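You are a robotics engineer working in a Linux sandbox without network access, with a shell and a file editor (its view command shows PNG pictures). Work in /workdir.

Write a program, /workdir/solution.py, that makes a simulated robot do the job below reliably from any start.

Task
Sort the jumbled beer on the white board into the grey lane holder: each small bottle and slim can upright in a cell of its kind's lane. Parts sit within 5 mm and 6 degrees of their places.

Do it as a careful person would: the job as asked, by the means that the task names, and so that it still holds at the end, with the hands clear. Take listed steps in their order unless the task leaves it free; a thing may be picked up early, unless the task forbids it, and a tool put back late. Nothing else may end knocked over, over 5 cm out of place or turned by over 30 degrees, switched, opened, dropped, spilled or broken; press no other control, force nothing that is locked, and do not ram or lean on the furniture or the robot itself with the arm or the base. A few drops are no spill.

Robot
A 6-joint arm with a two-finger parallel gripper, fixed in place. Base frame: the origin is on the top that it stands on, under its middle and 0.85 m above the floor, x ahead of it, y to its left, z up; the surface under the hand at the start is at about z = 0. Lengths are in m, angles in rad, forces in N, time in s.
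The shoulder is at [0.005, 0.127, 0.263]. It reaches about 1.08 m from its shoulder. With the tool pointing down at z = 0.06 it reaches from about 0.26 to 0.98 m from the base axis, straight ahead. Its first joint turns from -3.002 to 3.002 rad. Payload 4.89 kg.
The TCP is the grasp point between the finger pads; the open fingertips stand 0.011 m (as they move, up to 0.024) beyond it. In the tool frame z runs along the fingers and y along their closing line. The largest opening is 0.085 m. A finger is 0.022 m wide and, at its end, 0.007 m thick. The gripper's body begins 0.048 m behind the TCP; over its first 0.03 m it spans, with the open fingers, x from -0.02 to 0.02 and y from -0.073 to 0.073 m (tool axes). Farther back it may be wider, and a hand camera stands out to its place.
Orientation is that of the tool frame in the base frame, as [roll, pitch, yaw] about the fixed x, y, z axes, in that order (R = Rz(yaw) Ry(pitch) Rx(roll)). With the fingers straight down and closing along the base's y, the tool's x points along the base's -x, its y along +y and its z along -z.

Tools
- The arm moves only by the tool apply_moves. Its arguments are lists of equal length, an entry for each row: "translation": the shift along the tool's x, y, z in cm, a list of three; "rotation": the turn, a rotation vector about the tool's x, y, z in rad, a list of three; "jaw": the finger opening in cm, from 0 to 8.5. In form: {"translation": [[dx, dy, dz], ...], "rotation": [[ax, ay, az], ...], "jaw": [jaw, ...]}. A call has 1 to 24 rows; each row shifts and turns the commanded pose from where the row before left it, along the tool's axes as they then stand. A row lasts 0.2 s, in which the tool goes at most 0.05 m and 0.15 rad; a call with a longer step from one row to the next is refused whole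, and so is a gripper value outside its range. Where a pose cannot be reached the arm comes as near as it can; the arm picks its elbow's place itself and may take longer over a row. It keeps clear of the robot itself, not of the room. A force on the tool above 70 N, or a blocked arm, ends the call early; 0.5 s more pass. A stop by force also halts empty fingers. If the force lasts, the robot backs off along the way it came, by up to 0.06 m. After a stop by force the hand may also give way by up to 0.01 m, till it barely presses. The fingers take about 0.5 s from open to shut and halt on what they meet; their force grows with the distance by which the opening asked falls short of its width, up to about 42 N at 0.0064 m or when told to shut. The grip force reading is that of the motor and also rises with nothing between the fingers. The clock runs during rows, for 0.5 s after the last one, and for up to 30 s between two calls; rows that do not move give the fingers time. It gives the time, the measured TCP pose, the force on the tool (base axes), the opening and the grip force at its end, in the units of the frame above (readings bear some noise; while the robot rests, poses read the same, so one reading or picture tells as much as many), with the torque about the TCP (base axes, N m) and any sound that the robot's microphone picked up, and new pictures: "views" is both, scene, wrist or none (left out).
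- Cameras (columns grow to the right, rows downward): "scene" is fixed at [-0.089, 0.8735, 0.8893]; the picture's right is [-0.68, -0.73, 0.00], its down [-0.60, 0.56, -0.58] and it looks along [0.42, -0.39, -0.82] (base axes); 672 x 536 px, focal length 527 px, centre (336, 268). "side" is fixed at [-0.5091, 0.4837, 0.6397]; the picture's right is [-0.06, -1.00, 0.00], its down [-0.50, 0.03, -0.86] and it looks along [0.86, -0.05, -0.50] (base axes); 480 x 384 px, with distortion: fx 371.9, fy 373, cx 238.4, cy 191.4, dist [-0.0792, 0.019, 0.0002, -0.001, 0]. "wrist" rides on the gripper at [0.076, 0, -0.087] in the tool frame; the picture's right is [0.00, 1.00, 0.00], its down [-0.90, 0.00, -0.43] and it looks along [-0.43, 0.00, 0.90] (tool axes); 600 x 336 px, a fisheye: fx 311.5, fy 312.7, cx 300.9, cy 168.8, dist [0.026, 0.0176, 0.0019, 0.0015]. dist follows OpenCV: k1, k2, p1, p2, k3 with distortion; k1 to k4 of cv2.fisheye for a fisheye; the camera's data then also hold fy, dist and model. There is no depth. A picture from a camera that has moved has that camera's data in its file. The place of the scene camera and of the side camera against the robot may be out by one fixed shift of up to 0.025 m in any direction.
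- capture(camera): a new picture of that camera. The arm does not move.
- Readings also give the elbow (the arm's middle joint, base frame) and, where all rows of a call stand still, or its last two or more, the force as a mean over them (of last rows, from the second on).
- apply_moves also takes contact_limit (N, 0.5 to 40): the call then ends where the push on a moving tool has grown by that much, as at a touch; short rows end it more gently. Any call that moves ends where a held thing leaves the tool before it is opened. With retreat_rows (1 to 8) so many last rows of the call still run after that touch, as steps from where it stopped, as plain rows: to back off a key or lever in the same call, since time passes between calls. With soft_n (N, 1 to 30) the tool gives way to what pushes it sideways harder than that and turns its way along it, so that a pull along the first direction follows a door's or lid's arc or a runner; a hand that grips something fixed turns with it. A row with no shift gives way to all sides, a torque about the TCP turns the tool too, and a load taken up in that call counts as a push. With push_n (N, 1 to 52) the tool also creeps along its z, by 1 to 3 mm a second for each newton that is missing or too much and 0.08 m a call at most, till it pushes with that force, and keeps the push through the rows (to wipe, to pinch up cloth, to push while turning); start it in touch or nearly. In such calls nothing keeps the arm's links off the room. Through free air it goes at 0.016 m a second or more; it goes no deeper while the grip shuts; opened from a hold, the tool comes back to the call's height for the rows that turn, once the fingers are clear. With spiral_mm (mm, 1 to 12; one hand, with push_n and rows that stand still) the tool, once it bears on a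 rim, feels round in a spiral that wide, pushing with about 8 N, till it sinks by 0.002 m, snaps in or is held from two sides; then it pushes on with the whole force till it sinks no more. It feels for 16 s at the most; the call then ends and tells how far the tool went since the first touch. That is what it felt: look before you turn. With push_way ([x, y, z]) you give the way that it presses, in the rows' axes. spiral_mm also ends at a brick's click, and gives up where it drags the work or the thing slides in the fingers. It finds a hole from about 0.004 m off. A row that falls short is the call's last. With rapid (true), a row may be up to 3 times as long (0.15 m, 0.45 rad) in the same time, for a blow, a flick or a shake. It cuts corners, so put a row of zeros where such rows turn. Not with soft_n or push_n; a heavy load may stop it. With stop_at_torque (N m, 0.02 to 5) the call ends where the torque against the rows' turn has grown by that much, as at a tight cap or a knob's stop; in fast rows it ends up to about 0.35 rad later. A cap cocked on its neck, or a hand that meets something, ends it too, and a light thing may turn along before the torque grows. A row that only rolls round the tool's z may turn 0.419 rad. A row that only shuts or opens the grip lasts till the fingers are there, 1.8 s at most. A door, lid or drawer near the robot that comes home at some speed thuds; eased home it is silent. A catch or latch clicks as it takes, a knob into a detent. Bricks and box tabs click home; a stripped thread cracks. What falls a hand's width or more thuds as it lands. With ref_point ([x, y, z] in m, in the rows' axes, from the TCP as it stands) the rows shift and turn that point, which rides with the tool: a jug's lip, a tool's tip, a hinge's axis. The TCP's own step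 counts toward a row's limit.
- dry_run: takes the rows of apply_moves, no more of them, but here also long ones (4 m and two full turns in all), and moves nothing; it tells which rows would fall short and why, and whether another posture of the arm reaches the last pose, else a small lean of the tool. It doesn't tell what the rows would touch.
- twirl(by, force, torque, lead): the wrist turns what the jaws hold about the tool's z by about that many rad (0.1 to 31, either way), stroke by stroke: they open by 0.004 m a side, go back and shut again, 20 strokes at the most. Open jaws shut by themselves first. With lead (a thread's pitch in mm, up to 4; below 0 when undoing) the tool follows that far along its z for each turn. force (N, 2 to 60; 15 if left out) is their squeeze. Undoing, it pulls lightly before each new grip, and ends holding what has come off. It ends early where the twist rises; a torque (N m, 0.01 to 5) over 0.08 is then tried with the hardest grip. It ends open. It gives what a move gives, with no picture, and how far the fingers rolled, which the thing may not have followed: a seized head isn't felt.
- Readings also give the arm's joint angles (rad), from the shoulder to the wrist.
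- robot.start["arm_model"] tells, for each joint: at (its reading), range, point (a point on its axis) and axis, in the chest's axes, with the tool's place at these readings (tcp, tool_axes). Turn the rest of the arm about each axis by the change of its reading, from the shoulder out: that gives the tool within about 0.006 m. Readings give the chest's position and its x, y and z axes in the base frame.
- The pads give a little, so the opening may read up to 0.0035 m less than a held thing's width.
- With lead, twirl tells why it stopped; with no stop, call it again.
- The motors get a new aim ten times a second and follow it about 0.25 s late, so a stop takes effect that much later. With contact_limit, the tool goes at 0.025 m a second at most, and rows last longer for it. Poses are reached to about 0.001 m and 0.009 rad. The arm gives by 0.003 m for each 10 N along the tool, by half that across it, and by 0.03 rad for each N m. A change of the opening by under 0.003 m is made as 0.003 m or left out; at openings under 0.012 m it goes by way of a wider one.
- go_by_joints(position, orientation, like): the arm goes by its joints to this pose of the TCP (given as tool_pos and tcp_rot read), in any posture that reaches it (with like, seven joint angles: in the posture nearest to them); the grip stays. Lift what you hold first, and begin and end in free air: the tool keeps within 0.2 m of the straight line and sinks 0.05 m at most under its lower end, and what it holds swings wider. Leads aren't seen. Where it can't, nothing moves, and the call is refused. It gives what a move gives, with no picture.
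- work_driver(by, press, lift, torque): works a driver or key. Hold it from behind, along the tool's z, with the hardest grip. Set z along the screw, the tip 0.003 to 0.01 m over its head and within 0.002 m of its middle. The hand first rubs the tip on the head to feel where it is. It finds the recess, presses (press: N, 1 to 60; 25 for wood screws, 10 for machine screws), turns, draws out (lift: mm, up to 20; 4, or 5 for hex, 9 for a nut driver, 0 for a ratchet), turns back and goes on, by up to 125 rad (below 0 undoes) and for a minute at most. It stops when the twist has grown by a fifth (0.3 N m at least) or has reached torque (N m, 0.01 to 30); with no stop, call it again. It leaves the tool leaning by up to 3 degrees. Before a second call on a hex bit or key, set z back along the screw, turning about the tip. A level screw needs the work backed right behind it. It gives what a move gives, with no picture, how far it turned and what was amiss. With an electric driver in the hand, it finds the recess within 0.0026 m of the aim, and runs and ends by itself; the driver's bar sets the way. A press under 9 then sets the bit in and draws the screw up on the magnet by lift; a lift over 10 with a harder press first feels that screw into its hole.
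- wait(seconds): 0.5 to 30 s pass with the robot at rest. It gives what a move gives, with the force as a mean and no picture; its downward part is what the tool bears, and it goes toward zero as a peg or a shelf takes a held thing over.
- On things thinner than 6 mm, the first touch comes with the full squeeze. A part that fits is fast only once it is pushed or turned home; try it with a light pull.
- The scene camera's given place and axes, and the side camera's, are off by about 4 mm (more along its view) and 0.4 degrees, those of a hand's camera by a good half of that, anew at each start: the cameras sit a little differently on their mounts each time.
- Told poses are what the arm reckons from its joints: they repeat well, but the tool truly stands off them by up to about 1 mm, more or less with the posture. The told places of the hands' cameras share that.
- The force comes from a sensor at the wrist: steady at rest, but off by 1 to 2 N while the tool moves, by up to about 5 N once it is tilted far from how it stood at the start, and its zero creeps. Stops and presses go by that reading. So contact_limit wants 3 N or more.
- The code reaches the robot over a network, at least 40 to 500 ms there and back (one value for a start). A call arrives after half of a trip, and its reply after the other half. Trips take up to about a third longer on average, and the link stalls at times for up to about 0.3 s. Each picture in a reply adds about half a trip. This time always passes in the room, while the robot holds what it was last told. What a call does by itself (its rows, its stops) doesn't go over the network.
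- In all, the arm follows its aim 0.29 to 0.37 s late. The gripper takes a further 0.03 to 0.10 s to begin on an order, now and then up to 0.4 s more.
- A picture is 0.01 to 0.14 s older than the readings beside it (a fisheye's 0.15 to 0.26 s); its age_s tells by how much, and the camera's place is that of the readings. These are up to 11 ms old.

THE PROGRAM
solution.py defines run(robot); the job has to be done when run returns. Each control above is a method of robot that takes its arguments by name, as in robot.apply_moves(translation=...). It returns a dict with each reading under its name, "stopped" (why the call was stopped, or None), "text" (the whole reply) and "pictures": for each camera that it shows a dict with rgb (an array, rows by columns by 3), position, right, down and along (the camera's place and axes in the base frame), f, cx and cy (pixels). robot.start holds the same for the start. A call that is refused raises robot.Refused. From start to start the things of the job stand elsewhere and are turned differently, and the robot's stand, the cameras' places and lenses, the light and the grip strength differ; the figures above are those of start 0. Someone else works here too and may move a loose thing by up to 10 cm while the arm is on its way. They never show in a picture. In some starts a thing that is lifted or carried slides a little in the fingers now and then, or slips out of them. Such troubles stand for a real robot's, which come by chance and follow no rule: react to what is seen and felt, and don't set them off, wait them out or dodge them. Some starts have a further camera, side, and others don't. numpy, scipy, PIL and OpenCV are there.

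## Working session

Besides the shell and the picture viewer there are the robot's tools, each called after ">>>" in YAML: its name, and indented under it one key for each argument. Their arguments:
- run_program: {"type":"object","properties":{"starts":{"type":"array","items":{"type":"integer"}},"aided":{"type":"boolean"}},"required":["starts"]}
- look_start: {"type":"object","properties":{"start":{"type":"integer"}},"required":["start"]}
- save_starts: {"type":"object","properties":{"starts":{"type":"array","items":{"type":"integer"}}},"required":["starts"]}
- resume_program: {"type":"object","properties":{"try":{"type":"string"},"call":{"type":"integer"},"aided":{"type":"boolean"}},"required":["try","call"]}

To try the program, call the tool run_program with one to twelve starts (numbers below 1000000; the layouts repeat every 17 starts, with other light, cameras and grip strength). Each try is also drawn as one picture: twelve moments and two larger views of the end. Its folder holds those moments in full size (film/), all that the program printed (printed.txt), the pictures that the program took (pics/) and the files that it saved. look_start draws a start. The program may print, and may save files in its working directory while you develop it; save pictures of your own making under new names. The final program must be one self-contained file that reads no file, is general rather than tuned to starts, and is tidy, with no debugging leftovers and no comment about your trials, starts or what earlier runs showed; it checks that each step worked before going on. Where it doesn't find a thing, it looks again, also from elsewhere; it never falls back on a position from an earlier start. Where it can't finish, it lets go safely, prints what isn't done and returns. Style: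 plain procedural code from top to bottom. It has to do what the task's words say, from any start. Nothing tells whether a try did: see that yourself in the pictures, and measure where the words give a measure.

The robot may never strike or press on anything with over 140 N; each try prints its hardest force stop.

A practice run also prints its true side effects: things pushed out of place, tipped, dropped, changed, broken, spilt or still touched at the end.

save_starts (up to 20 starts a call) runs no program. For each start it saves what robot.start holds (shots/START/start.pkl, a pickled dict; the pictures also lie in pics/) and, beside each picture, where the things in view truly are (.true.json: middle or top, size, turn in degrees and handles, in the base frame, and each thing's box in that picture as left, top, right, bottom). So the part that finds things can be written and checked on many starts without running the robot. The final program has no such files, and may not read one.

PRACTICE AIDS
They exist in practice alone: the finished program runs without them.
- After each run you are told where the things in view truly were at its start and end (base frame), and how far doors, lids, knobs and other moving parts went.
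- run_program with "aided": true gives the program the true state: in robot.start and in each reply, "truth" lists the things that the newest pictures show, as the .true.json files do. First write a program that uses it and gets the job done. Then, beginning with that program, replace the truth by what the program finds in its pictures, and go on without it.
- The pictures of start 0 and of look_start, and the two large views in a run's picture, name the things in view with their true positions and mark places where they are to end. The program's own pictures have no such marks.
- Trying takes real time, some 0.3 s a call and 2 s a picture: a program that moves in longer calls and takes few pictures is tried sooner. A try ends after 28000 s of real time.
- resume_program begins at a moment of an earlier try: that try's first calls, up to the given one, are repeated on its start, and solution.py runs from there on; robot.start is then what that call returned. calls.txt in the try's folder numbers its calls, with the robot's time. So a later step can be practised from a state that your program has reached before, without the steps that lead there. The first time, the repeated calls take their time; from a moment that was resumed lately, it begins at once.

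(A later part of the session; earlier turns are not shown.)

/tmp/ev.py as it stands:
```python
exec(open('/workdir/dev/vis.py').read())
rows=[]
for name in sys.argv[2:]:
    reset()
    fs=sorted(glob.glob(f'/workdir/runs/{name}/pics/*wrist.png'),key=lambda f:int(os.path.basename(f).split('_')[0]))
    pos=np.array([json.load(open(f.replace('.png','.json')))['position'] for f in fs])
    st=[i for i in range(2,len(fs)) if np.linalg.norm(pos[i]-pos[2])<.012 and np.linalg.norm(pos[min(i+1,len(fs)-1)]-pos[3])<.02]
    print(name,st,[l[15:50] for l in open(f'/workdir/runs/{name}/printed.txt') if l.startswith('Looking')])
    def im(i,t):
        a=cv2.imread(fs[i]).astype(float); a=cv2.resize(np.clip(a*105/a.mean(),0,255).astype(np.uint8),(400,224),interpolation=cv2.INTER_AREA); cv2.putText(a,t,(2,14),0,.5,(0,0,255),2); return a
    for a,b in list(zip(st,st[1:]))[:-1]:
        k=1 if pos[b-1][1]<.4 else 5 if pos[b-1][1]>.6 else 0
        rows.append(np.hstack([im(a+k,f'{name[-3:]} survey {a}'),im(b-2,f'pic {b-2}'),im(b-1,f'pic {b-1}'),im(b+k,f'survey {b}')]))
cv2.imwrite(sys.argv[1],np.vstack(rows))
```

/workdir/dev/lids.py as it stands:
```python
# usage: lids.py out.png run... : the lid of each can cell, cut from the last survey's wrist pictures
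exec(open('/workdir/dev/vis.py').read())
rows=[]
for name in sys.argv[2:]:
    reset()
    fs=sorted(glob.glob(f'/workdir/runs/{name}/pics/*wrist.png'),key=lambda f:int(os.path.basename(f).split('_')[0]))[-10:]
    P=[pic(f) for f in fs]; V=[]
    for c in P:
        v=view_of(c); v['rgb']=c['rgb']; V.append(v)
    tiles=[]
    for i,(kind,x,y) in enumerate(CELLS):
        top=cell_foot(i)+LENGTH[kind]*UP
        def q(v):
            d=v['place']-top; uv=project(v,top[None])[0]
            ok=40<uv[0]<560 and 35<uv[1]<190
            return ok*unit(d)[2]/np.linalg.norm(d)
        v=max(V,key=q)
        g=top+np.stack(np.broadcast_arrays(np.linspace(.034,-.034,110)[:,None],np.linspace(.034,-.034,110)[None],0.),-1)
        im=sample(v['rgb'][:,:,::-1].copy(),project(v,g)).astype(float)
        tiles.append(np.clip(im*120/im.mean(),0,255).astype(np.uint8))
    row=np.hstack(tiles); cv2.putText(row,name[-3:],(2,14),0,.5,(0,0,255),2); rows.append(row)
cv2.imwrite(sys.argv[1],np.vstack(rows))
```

>>> run_program:
  starts: [2041,2042,2043,2044,2045,2046,2047,2048,2049,2050,2051,2052]
  aided: false

```text
start 2041: the program ran to its end; ended at 1250 s after 535 calls; force stops 0; side effects: none; picture: runs/019_start2041/film.png
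truly, at the start (base frame, m): small pilsner bottle middle [0.436, 0.207, 0.097], turned -150.0 degrees; small pilsner bottle middle [0.346, 0.127, 0.097], turned -103.0 degrees; small pilsner bottle middle [0.474, 0.821, 0.097], turned 72.0 degrees; small pilsner bottle middle [0.354, 0.741, 0.097], turned -9.0 degrees; slim wheat can middle [0.442, 0.735, 0.076], turned -150.0 degrees; slim wheat can middle [0.259, 0.21, 0.076], turned -103.0 degrees; slim wheat can middle [0.424, 0.472, 0.035], turned 174.0 degrees; slim wheat can middle [0.174, 0.175, 0.035], turned -172.0 degrees; slim wheat can middle [0.302, 0.82, 0.035], turned 93.0 degrees; slim wheat can middle [0.471, 0.119, 0.076], turned -160.0 degrees; slim lager can middle [0.349, 0.212, 0.076], turned -150.0 degrees; slim lager can middle [0.256, 0.126, 0.076], turned -103.0 degrees; slim lager can middle [0.262, 0.738, 0.076], turned -56.0 degrees; slim lager can middle [0.436, 0.627, 0.035], turned 6.0 degrees; slim lager can middle [0.436, 0.32, 0.035], turned -9.0 degrees; slim lager can middle [0.172, 0.777, 0.035], turned 173.0 degrees
truly, at the end (base frame, m): small pilsner bottle middle [0.198, 0.577, 0.101], turned -150.0 degrees; small pilsner bottle middle [0.262, 0.641, 0.1], turned -88.0 degrees; small pilsner bottle middle [0.261, 0.578, 0.1], turned 42.0 degrees; small pilsner bottle middle [0.198, 0.641, 0.101], turned -9.0 degrees; slim wheat can middle [0.325, 0.445, 0.08], turned -105.0 degrees; slim wheat can middle [0.26, 0.508, 0.08], turned 32.0 degrees; slim wheat can middle [0.197, 0.507, 0.08], turned 157.0 degrees; slim wheat can middle [0.26, 0.444, 0.08], turned -23.0 degrees; slim wheat can middle [0.197, 0.444, 0.08], turned 160.0 degrees; slim wheat can middle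 [0.325, 0.506, 0.08], turned -100.0 degrees; slim lager can middle [0.325, 0.374, 0.08], turned -90.0 degrees; slim lager can middle [0.197, 0.31, 0.08], turned -73.0 degrees; slim lager can middle [0.325, 0.309, 0.08], turned -41.0 degrees; slim lager can middle [0.197, 0.373, 0.08], turned 98.0 degrees; slim lager can middle [0.26, 0.309, 0.08], turned 53.0 degrees; slim lager can middle [0.26, 0.374, 0.08], turned -163.0 degrees
16 of 16 cells hold an upright item of their lane's kind.

start 2042: the program ran to its end; ended at 1121 s after 533 calls; force stops 0; side effects: none; picture: runs/019_start2042/film.png
truly, at the start (base frame, m): small pilsner bottle middle [0.436, 0.207, 0.097], turned -150.0 degrees; small pilsner bottle middle [0.346, 0.127, 0.097], turned -103.0 degrees; small pilsner bottle middle [0.439, 0.82, 0.097], turned -56.0 degrees; small pilsner bottle middle [0.354, 0.741, 0.097], turned -9.0 degrees; slim wheat can middle [0.442, 0.735, 0.076], turned -150.0 degrees; slim wheat can middle [0.259, 0.21, 0.076], turned -103.0 degrees; slim wheat can middle [0.424, 0.472, 0.035], turned 174.0 degrees; slim wheat can middle [0.174, 0.175, 0.035], turned -172.0 degrees; slim wheat can middle [0.302, 0.82, 0.035], turned 93.0 degrees; slim wheat can middle [0.467, 0.116, 0.076], turned -150.0 degrees; slim lager can middle [0.349, 0.212, 0.076], turned -150.0 degrees; slim lager can middle [0.256, 0.126, 0.076], turned -103.0 degrees; slim lager can middle [0.262, 0.738, 0.076], turned -56.0 degrees; slim lager can middle [0.436, 0.627, 0.035], turned 6.0 degrees; slim lager can middle [0.436, 0.32, 0.035], turned -9.0 degrees; slim lager can middle [0.172, 0.777, 0.035], turned 173.0 degrees
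truly, at the end (base frame, m): small pilsner bottle middle [0.198, 0.577, 0.101], turned -150.0 degrees; small pilsner bottle middle [0.262, 0.641, 0.1], turned -103.0 degrees; small pilsner bottle middle [0.198, 0.641, 0.101], turned -26.0 degrees; small pilsner bottle middle [0.263, 0.577, 0.1], turned -9.0 degrees; slim wheat can middle [0.326, 0.508, 0.08], turned -150.0 degrees; slim wheat can middle [0.261, 0.444, 0.08], turned -118.0 degrees; slim wheat can middle [0.197, 0.508, 0.08], turned 155.0 degrees; slim wheat can middle [0.262, 0.507, 0.08], turned -23.0 degrees; slim wheat can middle [0.197, 0.445, 0.08], turned 160.0 degrees; slim wheat can middle [0.326, 0.443, 0.08], turned -135.0 degrees; slim lager can middle [0.324, 0.374, 0.08], turned -106.0 degrees; slim lager can middle [0.197, 0.311, 0.08], turned -73.0 degrees; slim lager can middle [0.323, 0.311, 0.08], turned -56.0 degrees; slim lager can middle [0.197, 0.374, 0.08], turned 96.0 degrees; slim lager can middle [0.259, 0.311, 0.08], turned 52.0 degrees; slim lager can middle [0.259, 0.374, 0.08], turned -163.0 degrees
16 of 16 cells hold an upright item of their lane's kind.

start 2043: the program ran to its end; ended at 1456 s after 764 calls; force stops 0; side effects: none; picture: runs/019_start2043/film.png
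truly, at the start (base frame, m): small pilsner bottle middle [0.547, 0.137, 0.088], turned -13.0 degrees; small pilsner bottle middle [0.335, 0.145, 0.097], turned -89.0 degrees; small pilsner bottle middle [0.417, 0.87, 0.095], turned 86.0 degrees; small pilsner bottle middle [0.354, 0.741, 0.097], turned -9.0 degrees; slim wheat can middle [0.442, 0.735, 0.076], turned -150.0 degrees; slim wheat can middle [0.259, 0.21, 0.076], turned -103.0 degrees; slim wheat can middle [0.424, 0.472, 0.035], turned 174.0 degrees; slim wheat can middle [0.174, 0.175, 0.035], turned -172.0 degrees; slim wheat can middle [0.302, 0.82, 0.035], turned 93.0 degrees; slim wheat can middle [0.436, 0.125, 0.076], turned 85.0 degrees; slim lager can middle [0.541, 0.302, 0.067], turned -172.0 degrees; slim lager can middle [0.256, 0.126, 0.076], turned -103.0 degrees; slim lager can middle [0.262, 0.738, 0.076], turned -56.0 degrees; slim lager can middle [0.436, 0.627, 0.035], turned 6.0 degrees; slim lager can middle [0.436, 0.32, 0.035], turned -9.0 degrees; slim lager can middle [0.172, 0.777, 0.035], turned 173.0 degrees
truly, at the end (base frame, m): small pilsner bottle middle [0.262, 0.576, 0.1], turned 2.0 degrees; small pilsner bottle middle [0.198, 0.64, 0.101], turned -120.0 degrees; small pilsner bottle middle [0.261, 0.64, 0.1], turned 85.0 degrees; small pilsner bottle middle [0.197, 0.577, 0.101], turned -9.0 degrees; slim wheat can middle [0.325, 0.506, 0.08], turned -150.0 degrees; slim wheat can middle [0.197, 0.443, 0.08], turned -102.0 degrees; slim wheat can middle [0.262, 0.442, 0.08], turned 97.0 degrees; slim wheat can middle [0.261, 0.506, 0.08], turned 67.0 degrees; slim wheat can middle [0.197, 0.506, 0.08], turned 161.0 degrees; slim wheat can middle [0.327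, 0.445, 0.08], turned 100.0 degrees; slim lager can middle [0.325, 0.309, 0.08], turned 161.0 degrees; slim lager can middle [0.325, 0.372, 0.08], turned -103.0 degrees; slim lager can middle [0.196, 0.31, 0.08], turned 22.0 degrees; slim lager can middle [0.261, 0.373, 0.08], turned 38.0 degrees; slim lager can middle [0.196, 0.372, 0.08], turned 68.0 degrees; slim lager can middle [0.26, 0.309, 0.08], turned 160.0 degrees
Looking again: stopped in row 9: the held thing left the tool; the commanded pose is now the measured one
Looking again: the lager won't go down
Looking again: stopped in row 10: the held thing left the tool; the commanded pose is now the measured one
16 of 16 cells hold an upright item of their lane's kind.

start 2044: the program ran to its end; ended at 1025 s after 532 calls; force stops 0; side effects: none; picture: runs/019_start2044/film.png
truly, at the start (base frame, m): small pilsner bottle middle [0.436, 0.207, 0.097], turned -150.0 degrees; small pilsner bottle middle [0.346, 0.127, 0.097], turned -103.0 degrees; small pilsner bottle middle [0.439, 0.82, 0.097], turned -56.0 degrees; small pilsner bottle middle [0.354, 0.741, 0.097], turned -9.0 degrees; slim wheat can middle [0.442, 0.735, 0.076], turned -150.0 degrees; slim wheat can middle [0.259, 0.21, 0.076], turned -103.0 degrees; slim wheat can middle [0.424, 0.472, 0.035], turned 174.0 degrees; slim wheat can middle [0.174, 0.175, 0.035], turned -172.0 degrees; slim wheat can middle [0.302, 0.82, 0.035], turned 93.0 degrees; slim wheat can middle [0.436, 0.125, 0.076], turned 85.0 degrees; slim lager can middle [0.349, 0.212, 0.076], turned -150.0 degrees; slim lager can middle [0.265, 0.128, 0.076], turned -28.0 degrees; slim lager can middle [0.262, 0.738, 0.076], turned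 -56.0 degrees; slim lager can middle [0.436, 0.627, 0.035], turned 6.0 degrees; slim lager can middle [0.436, 0.32, 0.035], turned -9.0 degrees; slim lager can middle [0.172, 0.777, 0.035], turned 173.0 degrees
truly, at the end (base frame, m): small pilsner bottle middle [0.198, 0.577, 0.101], turned -150.0 degrees; small pilsner bottle middle [0.262, 0.64, 0.1], turned -88.0 degrees; small pilsner bottle middle [0.198, 0.641, 0.101], turned -26.0 degrees; small pilsner bottle middle [0.262, 0.578, 0.1], turned -9.0 degrees; slim wheat can middle [0.326, 0.507, 0.08], turned -150.0 degrees; slim wheat can middle [0.261, 0.506, 0.08], turned -118.0 degrees; slim wheat can middle [0.197, 0.507, 0.08], turned 157.0 degrees; slim wheat can middle [0.26, 0.443, 0.08], turned 37.0 degrees; slim wheat can middle [0.197, 0.443, 0.08], turned 160.0 degrees; slim wheat can middle [0.325, 0.443, 0.08], turned -170.0 degrees; slim lager can middle [0.326, 0.373, 0.08], turned -180.0 degrees; slim lager can middle [0.197, 0.309, 0.08], turned -13.0 degrees; slim lager can middle [0.324, 0.309, 0.08], turned -56.0 degrees; slim lager can middle [0.197, 0.373, 0.08], turned 98.0 degrees; slim lager can middle [0.261, 0.309, 0.08], turned 53.0 degrees; slim lager can middle [0.26, 0.371, 0.08], turned -163.0 degrees
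16 of 16 cells hold an upright item of their lane's kind.

start 2045: the program ran to its end; ended at 1053 s after 532 calls; force stops 0; side effects: none; picture: runs/019_start2045/film.png
truly, at the start (base frame, m): small pilsner bottle middle [0.436, 0.207, 0.097], turned -150.0 degrees; small pilsner bottle middle [0.346, 0.109, 0.097], turned 55.0 degrees; small pilsner bottle middle [0.439, 0.768, 0.097], turned 42.0 degrees; small pilsner bottle middle [0.354, 0.741, 0.097], turned -9.0 degrees; slim wheat can middle [0.545, 0.729, 0.067], turned -78.0 degrees; slim wheat can middle [0.259, 0.21, 0.076], turned -103.0 degrees; slim wheat can middle [0.424, 0.472, 0.035], turned 174.0 degrees; slim wheat can middle [0.174, 0.175, 0.035], turned -172.0 degrees; slim wheat can middle [0.302, 0.82, 0.035], turned 93.0 degrees; slim wheat can middle [0.436, 0.105, 0.076], turned -9.0 degrees; slim lager can middle [0.349, 0.212, 0.076], turned -150.0 degrees; slim lager can middle [0.256, 0.126, 0.076], turned -103.0 degrees; slim lager can middle [0.262, 0.738, 0.076], turned -56.0 degrees; slim lager can middle [0.436, 0.627, 0.035], turned 6.0 degrees; slim lager can middle [0.436, 0.32, 0.035], turned -9.0 degrees; slim lager can middle [0.172, 0.777, 0.035], turned 173.0 degrees
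truly, at the end (base frame, m): small pilsner bottle middle [0.198, 0.577, 0.101], turned -151.0 degrees; small pilsner bottle middle [0.262, 0.64, 0.1], turned 70.0 degrees; small pilsner bottle middle [0.261, 0.576, 0.1], turned 42.0 degrees; small pilsner bottle middle [0.198, 0.641, 0.101], turned 51.0 degrees; slim wheat can middle [0.326, 0.443, 0.08], turned 42.0 degrees; slim wheat can middle [0.198, 0.445, 0.08], turned 122.0 degrees; slim wheat can middle [0.197, 0.508, 0.08], turned 157.0 degrees; slim wheat can middle [0.261, 0.443, 0.08], turned -68.0 degrees; slim wheat can middle [0.261, 0.507, 0.08], turned -50.0 degrees; slim wheat can middle [0.325, 0.506, 0.08], turned 52.0 degrees; slim lager can middle [0.326, 0.372, 0.08], turned -90.0 degrees; slim lager can middle [0.197, 0.31, 0.08], turned -73.0 degrees; slim lager can middle [0.325, 0.31, 0.08], turned -41.0 degrees; slim lager can middle [0.261, 0.373, 0.08], turned 52.0 degrees; slim lager can middle [0.261, 0.31, 0.08], turned 52.0 degrees; slim lager can middle [0.198, 0.374, 0.08], turned -172.0 degrees
16 of 16 cells hold an upright item of their lane's kind.

start 2046: the program ran to its end; ended at 1153 s after 532 calls; force stops 0; side effects: none; picture: runs/019_start2046/film.png
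truly, at the start (base frame, m): small pilsner bottle middle [0.436, 0.207, 0.097], turned -150.0 degrees; small pilsner bottle middle [0.346, 0.127, 0.097], turned -103.0 degrees; small pilsner bottle middle [0.439, 0.82, 0.097], turned -56.0 degrees; small pilsner bottle middle [0.354, 0.741, 0.097], turned -9.0 degrees; slim wheat can middle [0.442, 0.735, 0.076], turned -150.0 degrees; slim wheat can middle [0.566, 0.278, 0.067], turned 158.0 degrees; slim wheat can middle [0.424, 0.472, 0.035], turned 174.0 degrees; slim wheat can middle [0.174, 0.175, 0.035], turned -172.0 degrees; slim wheat can middle [0.302, 0.82, 0.035], turned 93.0 degrees; slim wheat can middle [0.436, 0.125, 0.076], turned 85.0 degrees; slim lager can middle [0.32, 0.226, 0.076], turned 81.0 degrees; slim lager can middle [0.253, 0.107, 0.076], turned -86.0 degrees; slim lager can middle [0.262, 0.738, 0.076], turned -56.0 degrees; slim lager can middle [0.436, 0.627, 0.035], turned 6.0 degrees; slim lager can middle [0.436, 0.32, 0.035], turned -9.0 degrees; slim lager can middle [0.172, 0.777, 0.035], turned 173.0 degrees
truly, at the end (base frame, m): small pilsner bottle middle [0.198, 0.578, 0.101], turned -150.0 degrees; small pilsner bottle middle [0.261, 0.641, 0.1], turned -103.0 degrees; small pilsner bottle middle [0.198, 0.641, 0.101], turned -26.0 degrees; small pilsner bottle middle [0.262, 0.578, 0.1], turned -9.0 degrees; slim wheat can middle [0.326, 0.506, 0.08], turned -150.0 degrees; slim wheat can middle [0.325, 0.445, 0.08], turned 158.0 degrees; slim wheat can middle [0.199, 0.507, 0.08], turned 157.0 degrees; slim wheat can middle [0.196, 0.444, 0.08], turned 52.0 degrees; slim wheat can middle [0.261, 0.444, 0.08], turned 129.0 degrees; slim wheat can middle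 [0.262, 0.506, 0.08], turned 100.0 degrees; slim lager can middle [0.327, 0.373, 0.08], turned 20.0 degrees; slim lager can middle [0.261, 0.308, 0.08], turned -131.0 degrees; slim lager can middle [0.323, 0.311, 0.08], turned -56.0 degrees; slim lager can middle [0.196, 0.308, 0.08], turned 37.0 degrees; slim lager can middle [0.262, 0.373, 0.08], turned 52.0 degrees; slim lager can middle [0.197, 0.372, 0.08], turned -169.0 degrees
16 of 16 cells hold an upright item of their lane's kind.

start 2047: the program ran to its end; ended at 1165 s after 555 calls; force stops 0; side effects: none; picture: runs/019_start2047/film.png
truly, at the start (base frame, m): small pilsner bottle middle [0.548, 0.257, 0.088], turned -23.0 degrees; small pilsner bottle middle [0.342, 0.118, 0.097], turned 33.0 degrees; small pilsner bottle middle [0.439, 0.82, 0.097], turned -56.0 degrees; small pilsner bottle middle [0.548, 0.696, 0.088], turned -149.0 degrees; slim wheat can middle [0.442, 0.735, 0.076], turned -150.0 degrees; slim wheat can middle [0.259, 0.21, 0.076], turned -103.0 degrees; slim wheat can middle [0.424, 0.472, 0.035], turned 174.0 degrees; slim wheat can middle [0.174, 0.175, 0.035], turned -172.0 degrees; slim wheat can middle [0.302, 0.82, 0.035], turned 93.0 degrees; slim wheat can middle [0.567, 0.123, 0.067], turned -121.0 degrees; slim lager can middle [0.349, 0.212, 0.076], turned -150.0 degrees; slim lager can middle [0.256, 0.126, 0.076], turned -103.0 degrees; slim lager can middle [0.262, 0.738, 0.076], turned -56.0 degrees; slim lager can middle [0.436, 0.627, 0.035], turned 6.0 degrees; slim lager can middle [0.436, 0.32, 0.035], turned -9.0 degrees; slim lager can middle [0.172, 0.777, 0.035], turned 173.0 degrees
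truly, at the end (base frame, m): small pilsner bottle middle [0.198, 0.641, 0.101], turned -53.0 degrees; small pilsner bottle middle [0.261, 0.578, 0.1], turned 64.0 degrees; small pilsner bottle middle [0.197, 0.578, 0.101], turned -56.0 degrees; small pilsner bottle middle [0.262, 0.642, 0.1], turned -179.0 degrees; slim wheat can middle [0.325, 0.507, 0.08], turned -150.0 degrees; slim wheat can middle [0.26, 0.508, 0.08], turned 32.0 degrees; slim wheat can middle [0.197, 0.444, 0.08], turned 37.0 degrees; slim wheat can middle [0.262, 0.445, 0.08], turned -38.0 degrees; slim wheat can middle [0.196, 0.507, 0.08], turned 158.0 degrees; slim wheat can middle [0.326, 0.442, 0.08], turned -91.0 degrees; slim lager can middle [0.323, 0.372, 0.08], turned -90.0 degrees; slim lager can middle [0.197, 0.309, 0.08], turned -73.0 degrees; slim lager can middle [0.326, 0.31, 0.08], turned -41.0 degrees; slim lager can middle [0.197, 0.373, 0.08], turned 21.0 degrees; slim lager can middle [0.261, 0.374, 0.08], turned 52.0 degrees; slim lager can middle [0.259, 0.311, 0.08], turned 152.0 degrees
16 of 16 cells hold an upright item of their lane's kind.

start 2048: the program ran to its end; ended at 1282 s after 568 calls; force stops 0; side effects: none; picture: runs/019_start2048/film.png
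truly, at the start (base frame, m): small pilsner bottle middle [0.436, 0.207, 0.097], turned -150.0 degrees; small pilsner bottle middle [0.346, 0.127, 0.097], turned -103.0 degrees; small pilsner bottle middle [0.439, 0.82, 0.097], turned -56.0 degrees; small pilsner bottle middle [0.354, 0.741, 0.097], turned -9.0 degrees; slim wheat can middle [0.442, 0.735, 0.076], turned -150.0 degrees; slim wheat can middle [0.259, 0.21, 0.076], turned -103.0 degrees; slim wheat can middle [0.424, 0.472, 0.035], turned 174.0 degrees; slim wheat can middle [0.174, 0.175, 0.035], turned -172.0 degrees; slim wheat can middle [0.302, 0.82, 0.035], turned 93.0 degrees; slim wheat can middle [0.471, 0.116, 0.076], turned 107.0 degrees; slim lager can middle [0.349, 0.212, 0.076], turned -150.0 degrees; slim lager can middle [0.256, 0.126, 0.076], turned -103.0 degrees; slim lager can middle [0.262, 0.738, 0.076], turned -56.0 degrees; slim lager can middle [0.436, 0.627, 0.035], turned 6.0 degrees; slim lager can middle [0.436, 0.32, 0.035], turned -9.0 degrees; slim lager can middle [0.172, 0.777, 0.035], turned 173.0 degrees
truly, at the end (base frame, m): small pilsner bottle middle [0.198, 0.577, 0.101], turned -150.0 degrees; small pilsner bottle middle [0.262, 0.64, 0.1], turned -104.0 degrees; small pilsner bottle middle [0.198, 0.641, 0.101], turned -41.0 degrees; small pilsner bottle middle [0.262, 0.578, 0.1], turned -9.0 degrees; slim wheat can middle [0.326, 0.507, 0.08], turned -149.0 degrees; slim wheat can middle [0.261, 0.446, 0.08], turned -118.0 degrees; slim wheat can middle [0.197, 0.445, 0.08], turned 37.0 degrees; slim wheat can middle [0.261, 0.508, 0.08], turned -22.0 degrees; slim wheat can middle [0.197, 0.508, 0.08], turned 159.0 degrees; slim wheat can middle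 [0.326, 0.443, 0.08], turned 123.0 degrees; slim lager can middle [0.323, 0.373, 0.08], turned -105.0 degrees; slim lager can middle [0.198, 0.311, 0.08], turned -73.0 degrees; slim lager can middle [0.326, 0.308, 0.08], turned -40.0 degrees; slim lager can middle [0.197, 0.374, 0.08], turned -173.0 degrees; slim lager can middle [0.26, 0.311, 0.08], turned 53.0 degrees; slim lager can middle [0.262, 0.373, 0.08], turned -178.0 degrees
Looking again: the lager is not where it was
16 of 16 cells hold an upright item of their lane's kind.

start 2049: the program ran to its end; ended at 1027 s after 525 calls; force stops 0; side effects: none; picture: runs/019_start2049/film.png
truly, at the start (base frame, m): small pilsner bottle middle [0.436, 0.207, 0.097], turned -150.0 degrees; small pilsner bottle middle [0.334, 0.128, 0.097], turned -13.0 degrees; small pilsner bottle middle [0.454, 0.837, 0.097], turned 35.0 degrees; small pilsner bottle middle [0.354, 0.741, 0.097], turned -9.0 degrees; slim wheat can middle [0.479, 0.739, 0.076], turned -172.0 degrees; slim wheat can middle [0.259, 0.21, 0.076], turned -103.0 degrees; slim wheat can middle [0.424, 0.472, 0.035], turned 174.0 degrees; slim wheat can middle [0.174, 0.175, 0.035], turned -172.0 degrees; slim wheat can middle [0.302, 0.82, 0.035], turned 93.0 degrees; slim wheat can middle [0.436, 0.125, 0.076], turned 85.0 degrees; slim lager can middle [0.349, 0.212, 0.076], turned -150.0 degrees; slim lager can middle [0.256, 0.126, 0.076], turned -103.0 degrees; slim lager can middle [0.262, 0.738, 0.076], turned -56.0 degrees; slim lager can middle [0.436, 0.627, 0.035], turned 6.0 degrees; slim lager can middle [0.436, 0.32, 0.035], turned -9.0 degrees; slim lager can middle [0.172, 0.777, 0.035], turned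 173.0 degrees
truly, at the end (base frame, m): small pilsner bottle middle [0.198, 0.577, 0.101], turned -150.0 degrees; small pilsner bottle middle [0.263, 0.642, 0.1], turned 17.0 degrees; small pilsner bottle middle [0.263, 0.578, 0.1], turned 80.0 degrees; small pilsner bottle middle [0.198, 0.641, 0.101], turned -54.0 degrees; slim wheat can middle [0.324, 0.508, 0.08], turned 127.0 degrees; slim wheat can middle [0.261, 0.508, 0.08], turned -163.0 degrees; slim wheat can middle [0.197, 0.507, 0.08], turned 159.0 degrees; slim wheat can middle [0.26, 0.443, 0.08], turned -22.0 degrees; slim wheat can middle [0.198, 0.443, 0.08], turned 160.0 degrees; slim wheat can middle [0.326, 0.443, 0.08], turned 100.0 degrees; slim lager can middle [0.325, 0.372, 0.08], turned -180.0 degrees; slim lager can middle [0.198, 0.308, 0.08], turned -73.0 degrees; slim lager can middle [0.326, 0.309, 0.08], turned -41.0 degrees; slim lager can middle [0.197, 0.374, 0.08], turned 96.0 degrees; slim lager can middle [0.261, 0.309, 0.08], turned 52.0 degrees; slim lager can middle [0.26, 0.373, 0.08], turned -163.0 degrees
16 of 16 cells hold an upright item of their lane's kind.

start 2050: the program ran to its end; ended at 1332 s after 592 calls; force stops 0; side effects: none; picture: runs/019_start2050/film.png
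truly, at the start (base frame, m): small pilsner bottle middle [0.436, 0.207, 0.097], turned -150.0 degrees; small pilsner bottle middle [0.346, 0.127, 0.097], turned -103.0 degrees; small pilsner bottle middle [0.454, 0.87, 0.095], turned -14.0 degrees; small pilsner bottle middle [0.354, 0.741, 0.097], turned -9.0 degrees; slim wheat can middle [0.442, 0.735, 0.076], turned -150.0 degrees; slim wheat can middle [0.259, 0.21, 0.076], turned -103.0 degrees; slim wheat can middle [0.424, 0.472, 0.035], turned 174.0 degrees; slim wheat can middle [0.174, 0.175, 0.035], turned -172.0 degrees; slim wheat can middle [0.302, 0.82, 0.035], turned 93.0 degrees; slim wheat can middle [0.436, 0.116, 0.076], turned 131.0 degrees; slim lager can middle [0.349, 0.212, 0.076], turned -150.0 degrees; slim lager can middle [0.256, 0.126, 0.076], turned -103.0 degrees; slim lager can middle [0.262, 0.738, 0.076], turned -56.0 degrees; slim lager can middle [0.436, 0.627, 0.035], turned 6.0 degrees; slim lager can middle [0.436, 0.32, 0.035], turned -9.0 degrees; slim lager can middle [0.172, 0.777, 0.035], turned 173.0 degrees
truly, at the end (base frame, m): small pilsner bottle middle [0.198, 0.578, 0.101], turned -150.0 degrees; small pilsner bottle middle [0.261, 0.577, 0.1], turned -73.0 degrees; small pilsner bottle middle [0.261, 0.64, 0.1], turned 1.0 degrees; small pilsner bottle middle [0.198, 0.641, 0.101], turned -54.0 degrees; slim wheat can middle [0.325, 0.507, 0.08], turned -150.0 degrees; slim wheat can middle [0.261, 0.507, 0.08], turned 32.0 degrees; slim wheat can middle [0.197, 0.507, 0.08], turned 157.0 degrees; slim wheat can middle [0.262, 0.444, 0.08], turned -38.0 degrees; slim wheat can middle [0.197, 0.444, 0.08], turned 159.0 degrees; slim wheat can middle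 [0.325, 0.445, 0.08], turned 131.0 degrees; slim lager can middle [0.326, 0.372, 0.08], turned -90.0 degrees; slim lager can middle [0.325, 0.309, 0.08], turned -88.0 degrees; slim lager can middle [0.197, 0.311, 0.08], turned -116.0 degrees; slim lager can middle [0.198, 0.374, 0.08], turned 54.0 degrees; slim lager can middle [0.26, 0.309, 0.08], turned 52.0 degrees; slim lager can middle [0.261, 0.374, 0.08], turned -163.0 degrees
Looking again: the lager is not where it was
16 of 16 cells hold an upright item of their lane's kind.

start 2051: the program ran to its end; ended at 1089 s after 558 calls; force stops 0; side effects: none; picture: runs/019_start2051/film.png
truly, at the start (base frame, m): small pilsner bottle middle [0.436, 0.207, 0.097], turned -150.0 degrees; small pilsner bottle middle [0.346, 0.127, 0.097], turned -103.0 degrees; small pilsner bottle middle [0.474, 0.846, 0.097], turned -104.0 degrees; small pilsner bottle middle [0.354, 0.741, 0.097], turned -9.0 degrees; slim wheat can middle [0.442, 0.735, 0.076], turned -150.0 degrees; slim wheat can middle [0.457, 0.122, 0.076], turned 167.0 degrees; slim wheat can middle [0.424, 0.472, 0.035], turned 174.0 degrees; slim wheat can middle [0.174, 0.175, 0.035], turned -172.0 degrees; slim wheat can middle [0.302, 0.82, 0.035], turned 93.0 degrees; slim wheat can middle [0.542, 0.14, 0.067], turned -176.0 degrees; slim lager can middle [0.349, 0.212, 0.076], turned -150.0 degrees; slim lager can middle [0.256, 0.126, 0.076], turned -103.0 degrees; slim lager can middle [0.262, 0.738, 0.076], turned -56.0 degrees; slim lager can middle [0.436, 0.627, 0.035], turned 6.0 degrees; slim lager can middle [0.436, 0.32, 0.035], turned -9.0 degrees; slim lager can middle [0.172, 0.777, 0.035], turned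 173.0 degrees
truly, at the end (base frame, m): small pilsner bottle middle [0.198, 0.577, 0.101], turned -150.0 degrees; small pilsner bottle middle [0.262, 0.64, 0.1], turned -104.0 degrees; small pilsner bottle middle [0.262, 0.577, 0.1], turned -44.0 degrees; small pilsner bottle middle [0.198, 0.64, 0.101], turned -9.0 degrees; slim wheat can middle [0.26, 0.443, 0.08], turned -105.0 degrees; slim wheat can middle [0.326, 0.505, 0.08], turned -133.0 degrees; slim wheat can middle [0.197, 0.444, 0.08], turned 37.0 degrees; slim wheat can middle [0.198, 0.506, 0.08], turned -20.0 degrees; slim wheat can middle [0.26, 0.504, 0.08], turned -123.0 degrees; slim wheat can middle [0.325, 0.443, 0.08], turned -161.0 degrees; slim lager can middle [0.262, 0.31, 0.08], turned -165.0 degrees; slim lager can middle [0.325, 0.308, 0.08], turned -148.0 degrees; slim lager can middle [0.325, 0.371, 0.08], turned -56.0 degrees; slim lager can middle [0.198, 0.31, 0.08], turned 67.0 degrees; slim lager can middle [0.262, 0.372, 0.08], turned 52.0 degrees; slim lager can middle [0.197, 0.374, 0.08], turned 167.0 degrees
Looking again: the arm fell short of a pose
16 of 16 cells hold an upright item of their lane's kind.

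start 2052: the program ran to its end; ended at 1019 s after 543 calls; force stops 0; side effects: none; picture: runs/019_start2052/film.png
truly, at the start (base frame, m): small pilsner bottle middle [0.436, 0.207, 0.097], turned -150.0 degrees; small pilsner bottle middle [0.346, 0.127, 0.097], turned -103.0 degrees; small pilsner bottle middle [0.419, 0.87, 0.095], turned 104.0 degrees; small pilsner bottle middle [0.354, 0.741, 0.097], turned -9.0 degrees; slim wheat can middle [0.473, 0.76, 0.076], turned -125.0 degrees; slim wheat can middle [0.259, 0.21, 0.076], turned -103.0 degrees; slim wheat can middle [0.424, 0.472, 0.035], turned 174.0 degrees; slim wheat can middle [0.174, 0.175, 0.035], turned -172.0 degrees; slim wheat can middle [0.302, 0.82, 0.035], turned 93.0 degrees; slim wheat can middle [0.436, 0.125, 0.076], turned 85.0 degrees; slim lager can middle [0.349, 0.212, 0.076], turned -150.0 degrees; slim lager can middle [0.256, 0.126, 0.076], turned -103.0 degrees; slim lager can middle [0.262, 0.738, 0.076], turned -56.0 degrees; slim lager can middle [0.436, 0.627, 0.035], turned 6.0 degrees; slim lager can middle [0.436, 0.32, 0.035], turned -9.0 degrees; slim lager can middle [0.172, 0.777, 0.035], turned 173.0 degrees
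truly, at the end (base frame, m): small pilsner bottle middle [0.198, 0.577, 0.101], turned -150.0 degrees; small pilsner bottle middle [0.262, 0.578, 0.1], turned -73.0 degrees; small pilsner bottle middle [0.262, 0.641, 0.1], turned 104.0 degrees; small pilsner bottle middle [0.197, 0.642, 0.101], turned -53.0 degrees; slim wheat can middle [0.262, 0.507, 0.08], turned -124.0 degrees; slim wheat can middle [0.198, 0.508, 0.08], turned 122.0 degrees; slim wheat can middle [0.197, 0.444, 0.08], turned 38.0 degrees; slim wheat can middle [0.325, 0.506, 0.08], turned -81.0 degrees; slim wheat can middle [0.261, 0.444, 0.08], turned -140.0 degrees; slim wheat can middle [0.325, 0.444, 0.08], turned 130.0 degrees; slim lager can middle [0.325, 0.374, 0.08], turned 150.0 degrees; slim lager can middle [0.325, 0.311, 0.08], turned -163.0 degrees; slim lager can middle [0.197, 0.312, 0.08], turned -115.0 degrees; slim lager can middle [0.198, 0.372, 0.08], turned 83.0 degrees; slim lager can middle [0.261, 0.309, 0.08], turned 52.0 degrees; slim lager can middle [0.262, 0.374, 0.08], turned -178.0 degrees
16 of 16 cells hold an upright item of their lane's kind.
```

```bash
cd /workdir && md5sum solution.py bak/final_019.py && python3 dev/lids.py /tmp/lids.png 019_start20{41..52}; ls /tmp/ev.py; python3 /tmp/ev.py /tmp/ev.png 019_start2043 019_start2048 019_start2050
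```

```text
83054c534608d471da06acd4d1741bb9  solution.py
83054c534608d471da06acd4d1741bb9  bak/final_019.py
/tmp/ev.py
019_start2043 [2, 43, 156, 182, 213] ['stopped in row 9: the held thing le', "the lager won't go down\n", 'stopped in row 10: the held thing l']
019_start2048 [2, 14, 150] ['the lager is not where it was\n']
019_start2050 [2, 14, 155] ['the lager is not where it was\n']
```

View /tmp/lids.png

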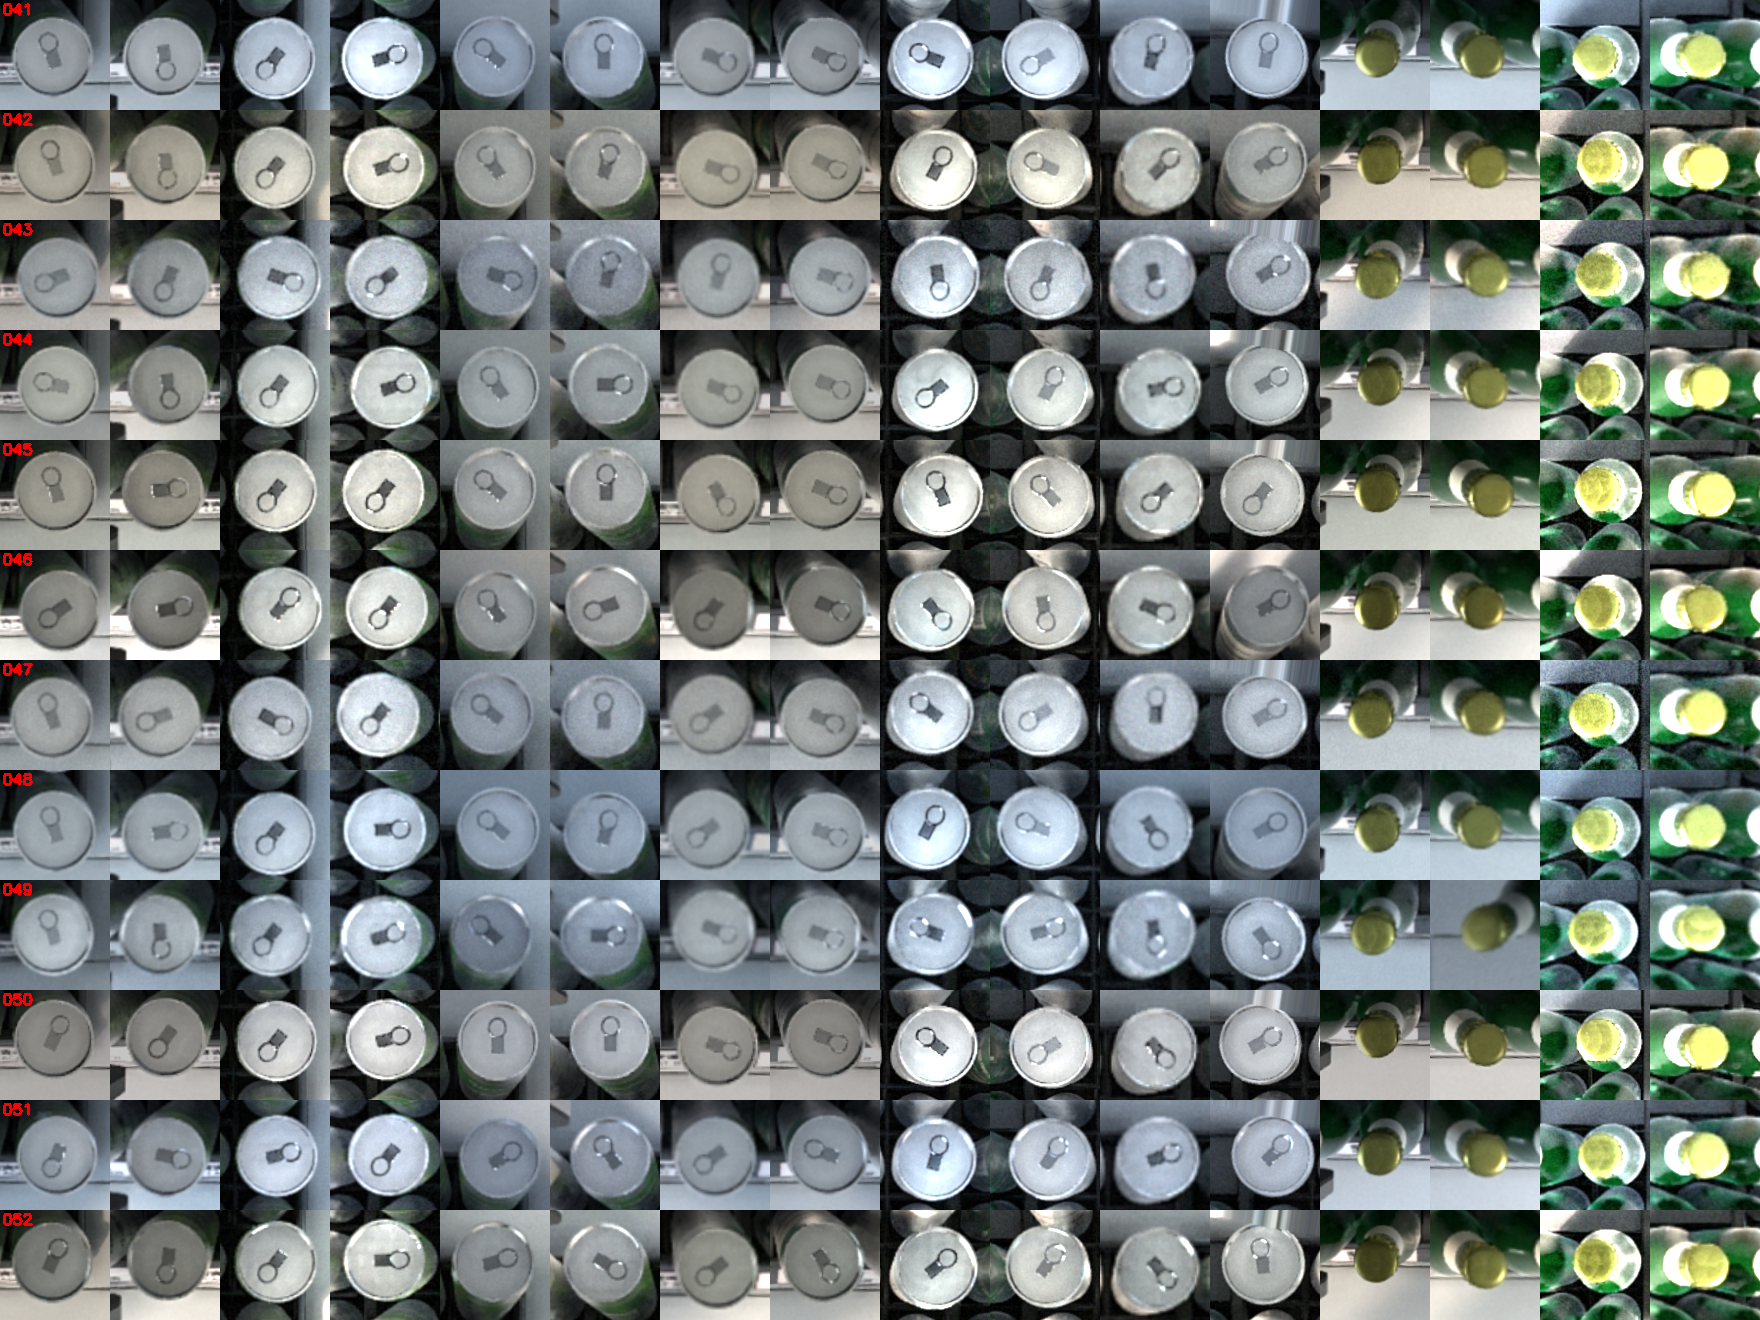

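View /tmp/ev.png

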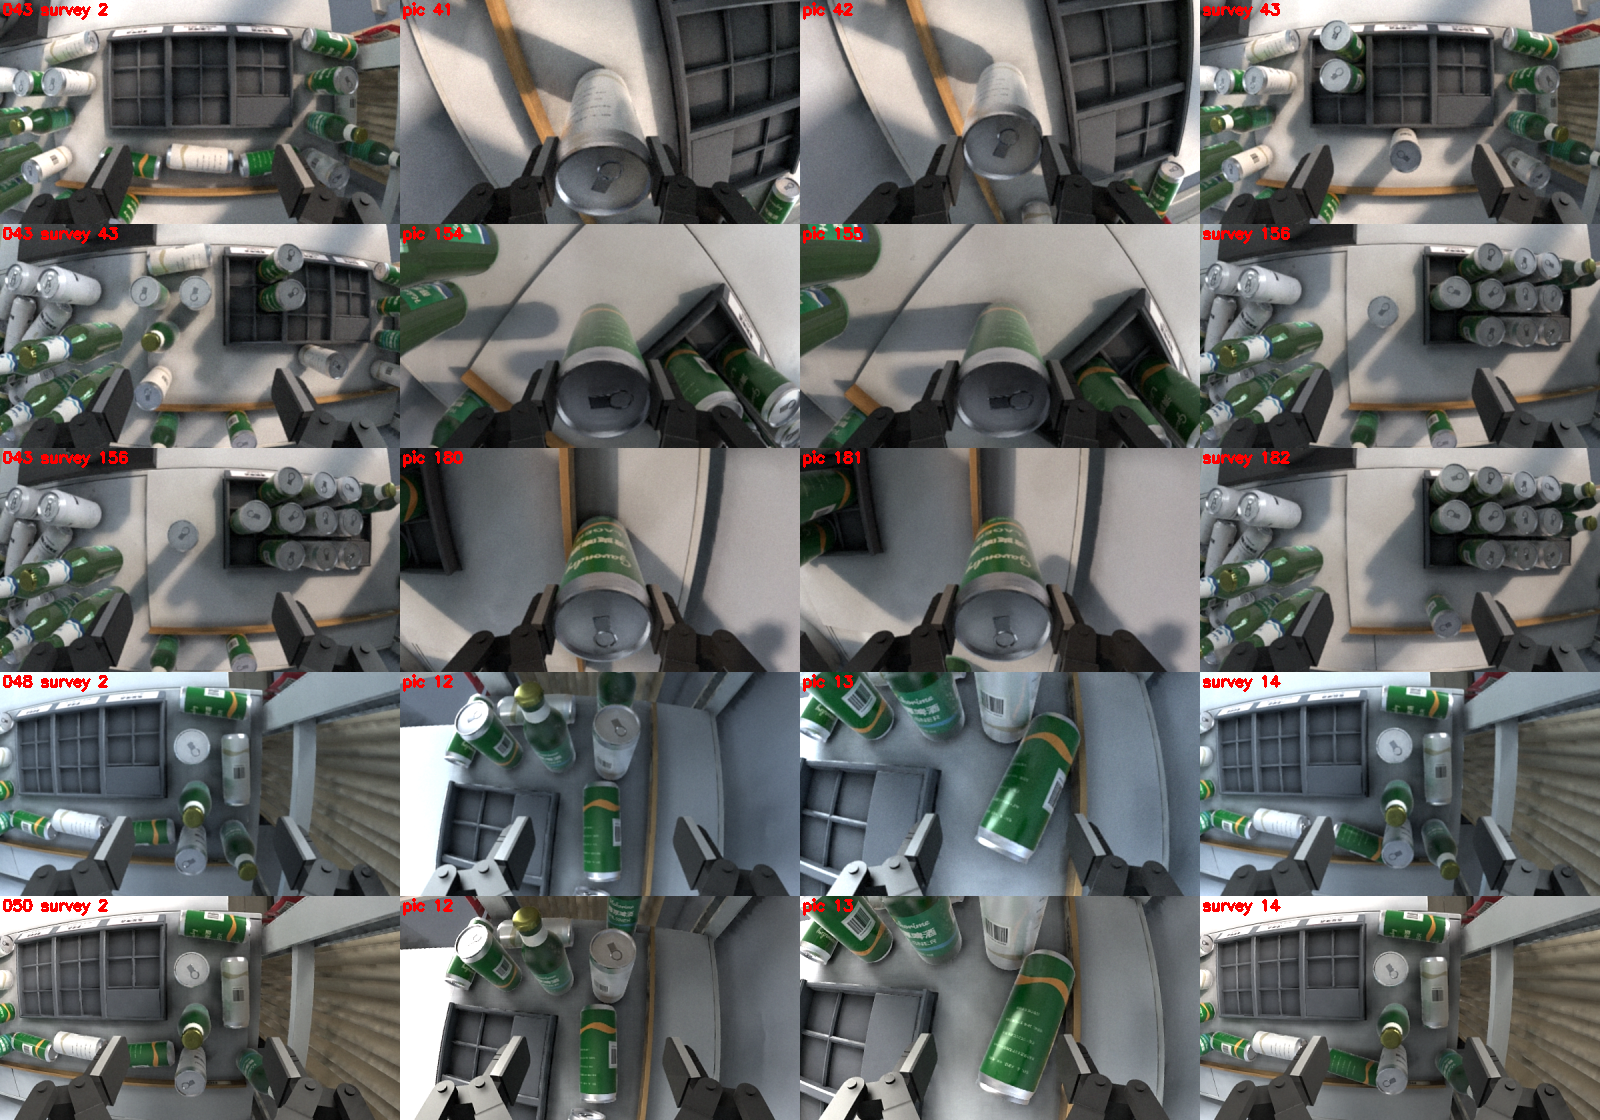

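```bash
cd /workdir && cat dev/lids.py; d=$(find . -maxdepth 3 -type d -name '019_start2049' | head -1); echo $d; ls $d $d/film; cat $d/printed.txt | tail -20; for s in 2043 2048 2050 2051; do echo == $s; cat $(dirname $d)/019_start$s/printed.txt; done; grep -n -i -E "thud|sound" $(dirname $d)/019_start20*/calls.txt | head
```

```text
# usage: lids.py out.png run... : the lid of each can cell, cut from the last survey's wrist pictures
exec(open('/workdir/dev/vis.py').read())
rows=[]
for name in sys.argv[2:]:
    reset()
    fs=sorted(glob.glob(f'/workdir/runs/{name}/pics/*wrist.png'),key=lambda f:int(os.path.basename(f).split('_')[0]))[-10:]
    P=[pic(f) for f in fs]; V=[]
    for c in P:
        v=view_of(c); v['rgb']=c['rgb']; V.append(v)
    tiles=[]
    for i,(kind,x,y) in enumerate(CELLS):
        top=cell_foot(i)+LENGTH[kind]*UP
        def q(v):
            d=v['place']-top; uv=project(v,top[None])[0]
            ok=40<uv[0]<560 and 35<uv[1]<190
            return ok*unit(d)[2]/np.linalg.norm(d)
        v=max(V,key=q)
        g=top+np.stack(np.broadcast_arrays(np.linspace(.034,-.034,110)[:,None],np.linspace(.034,-.034,110)[None],0.),-1)
        im=sample(v['rgb'][:,:,::-1].copy(),project(v,g)).astype(float)
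        tiles.append(np.clip(im*120/im.mean(),0,255).astype(np.uint8))
    row=np.hstack(tiles); cv2.putText(row,name[-3:],(2,14),0,.5,(0,0,255),2); rows.append(row)
cv2.imwrite(sys.argv[1],np.vstack(rows))
./runs/019_start2049
./runs/019_start2049:
calls.txt
film
film.png
pics
printed.txt
solution.py

./runs/019_start2049/film:
00_0s.png
01_41s.png
02_81s.png
03_123s.png
04_175s.png
05_251s.png
06_317s.png
07_445s.png
08_618s.png
09_808s.png
10_897s.png
11_1027s.png
16 of 16 cells hold an upright item of their lane's kind.
== 2043
Looking again: stopped in row 9: the held thing left the tool; the commanded pose is now the measured one
Looking again: the lager won't go down
Looking again: stopped in row 10: the held thing left the tool; the commanded pose is now the measured one
16 of 16 cells hold an upright item of their lane's kind.
== 2048
Looking again: the lager is not where it was
16 of 16 cells hold an upright item of their lane's kind.
== 2050
Looking again: the lager is not where it was
16 of 16 cells hold an upright item of their lane's kind.
== 2051
Looking again: the arm fell short of a pose
16 of 16 cells hold an upright item of their lane's kind.
```

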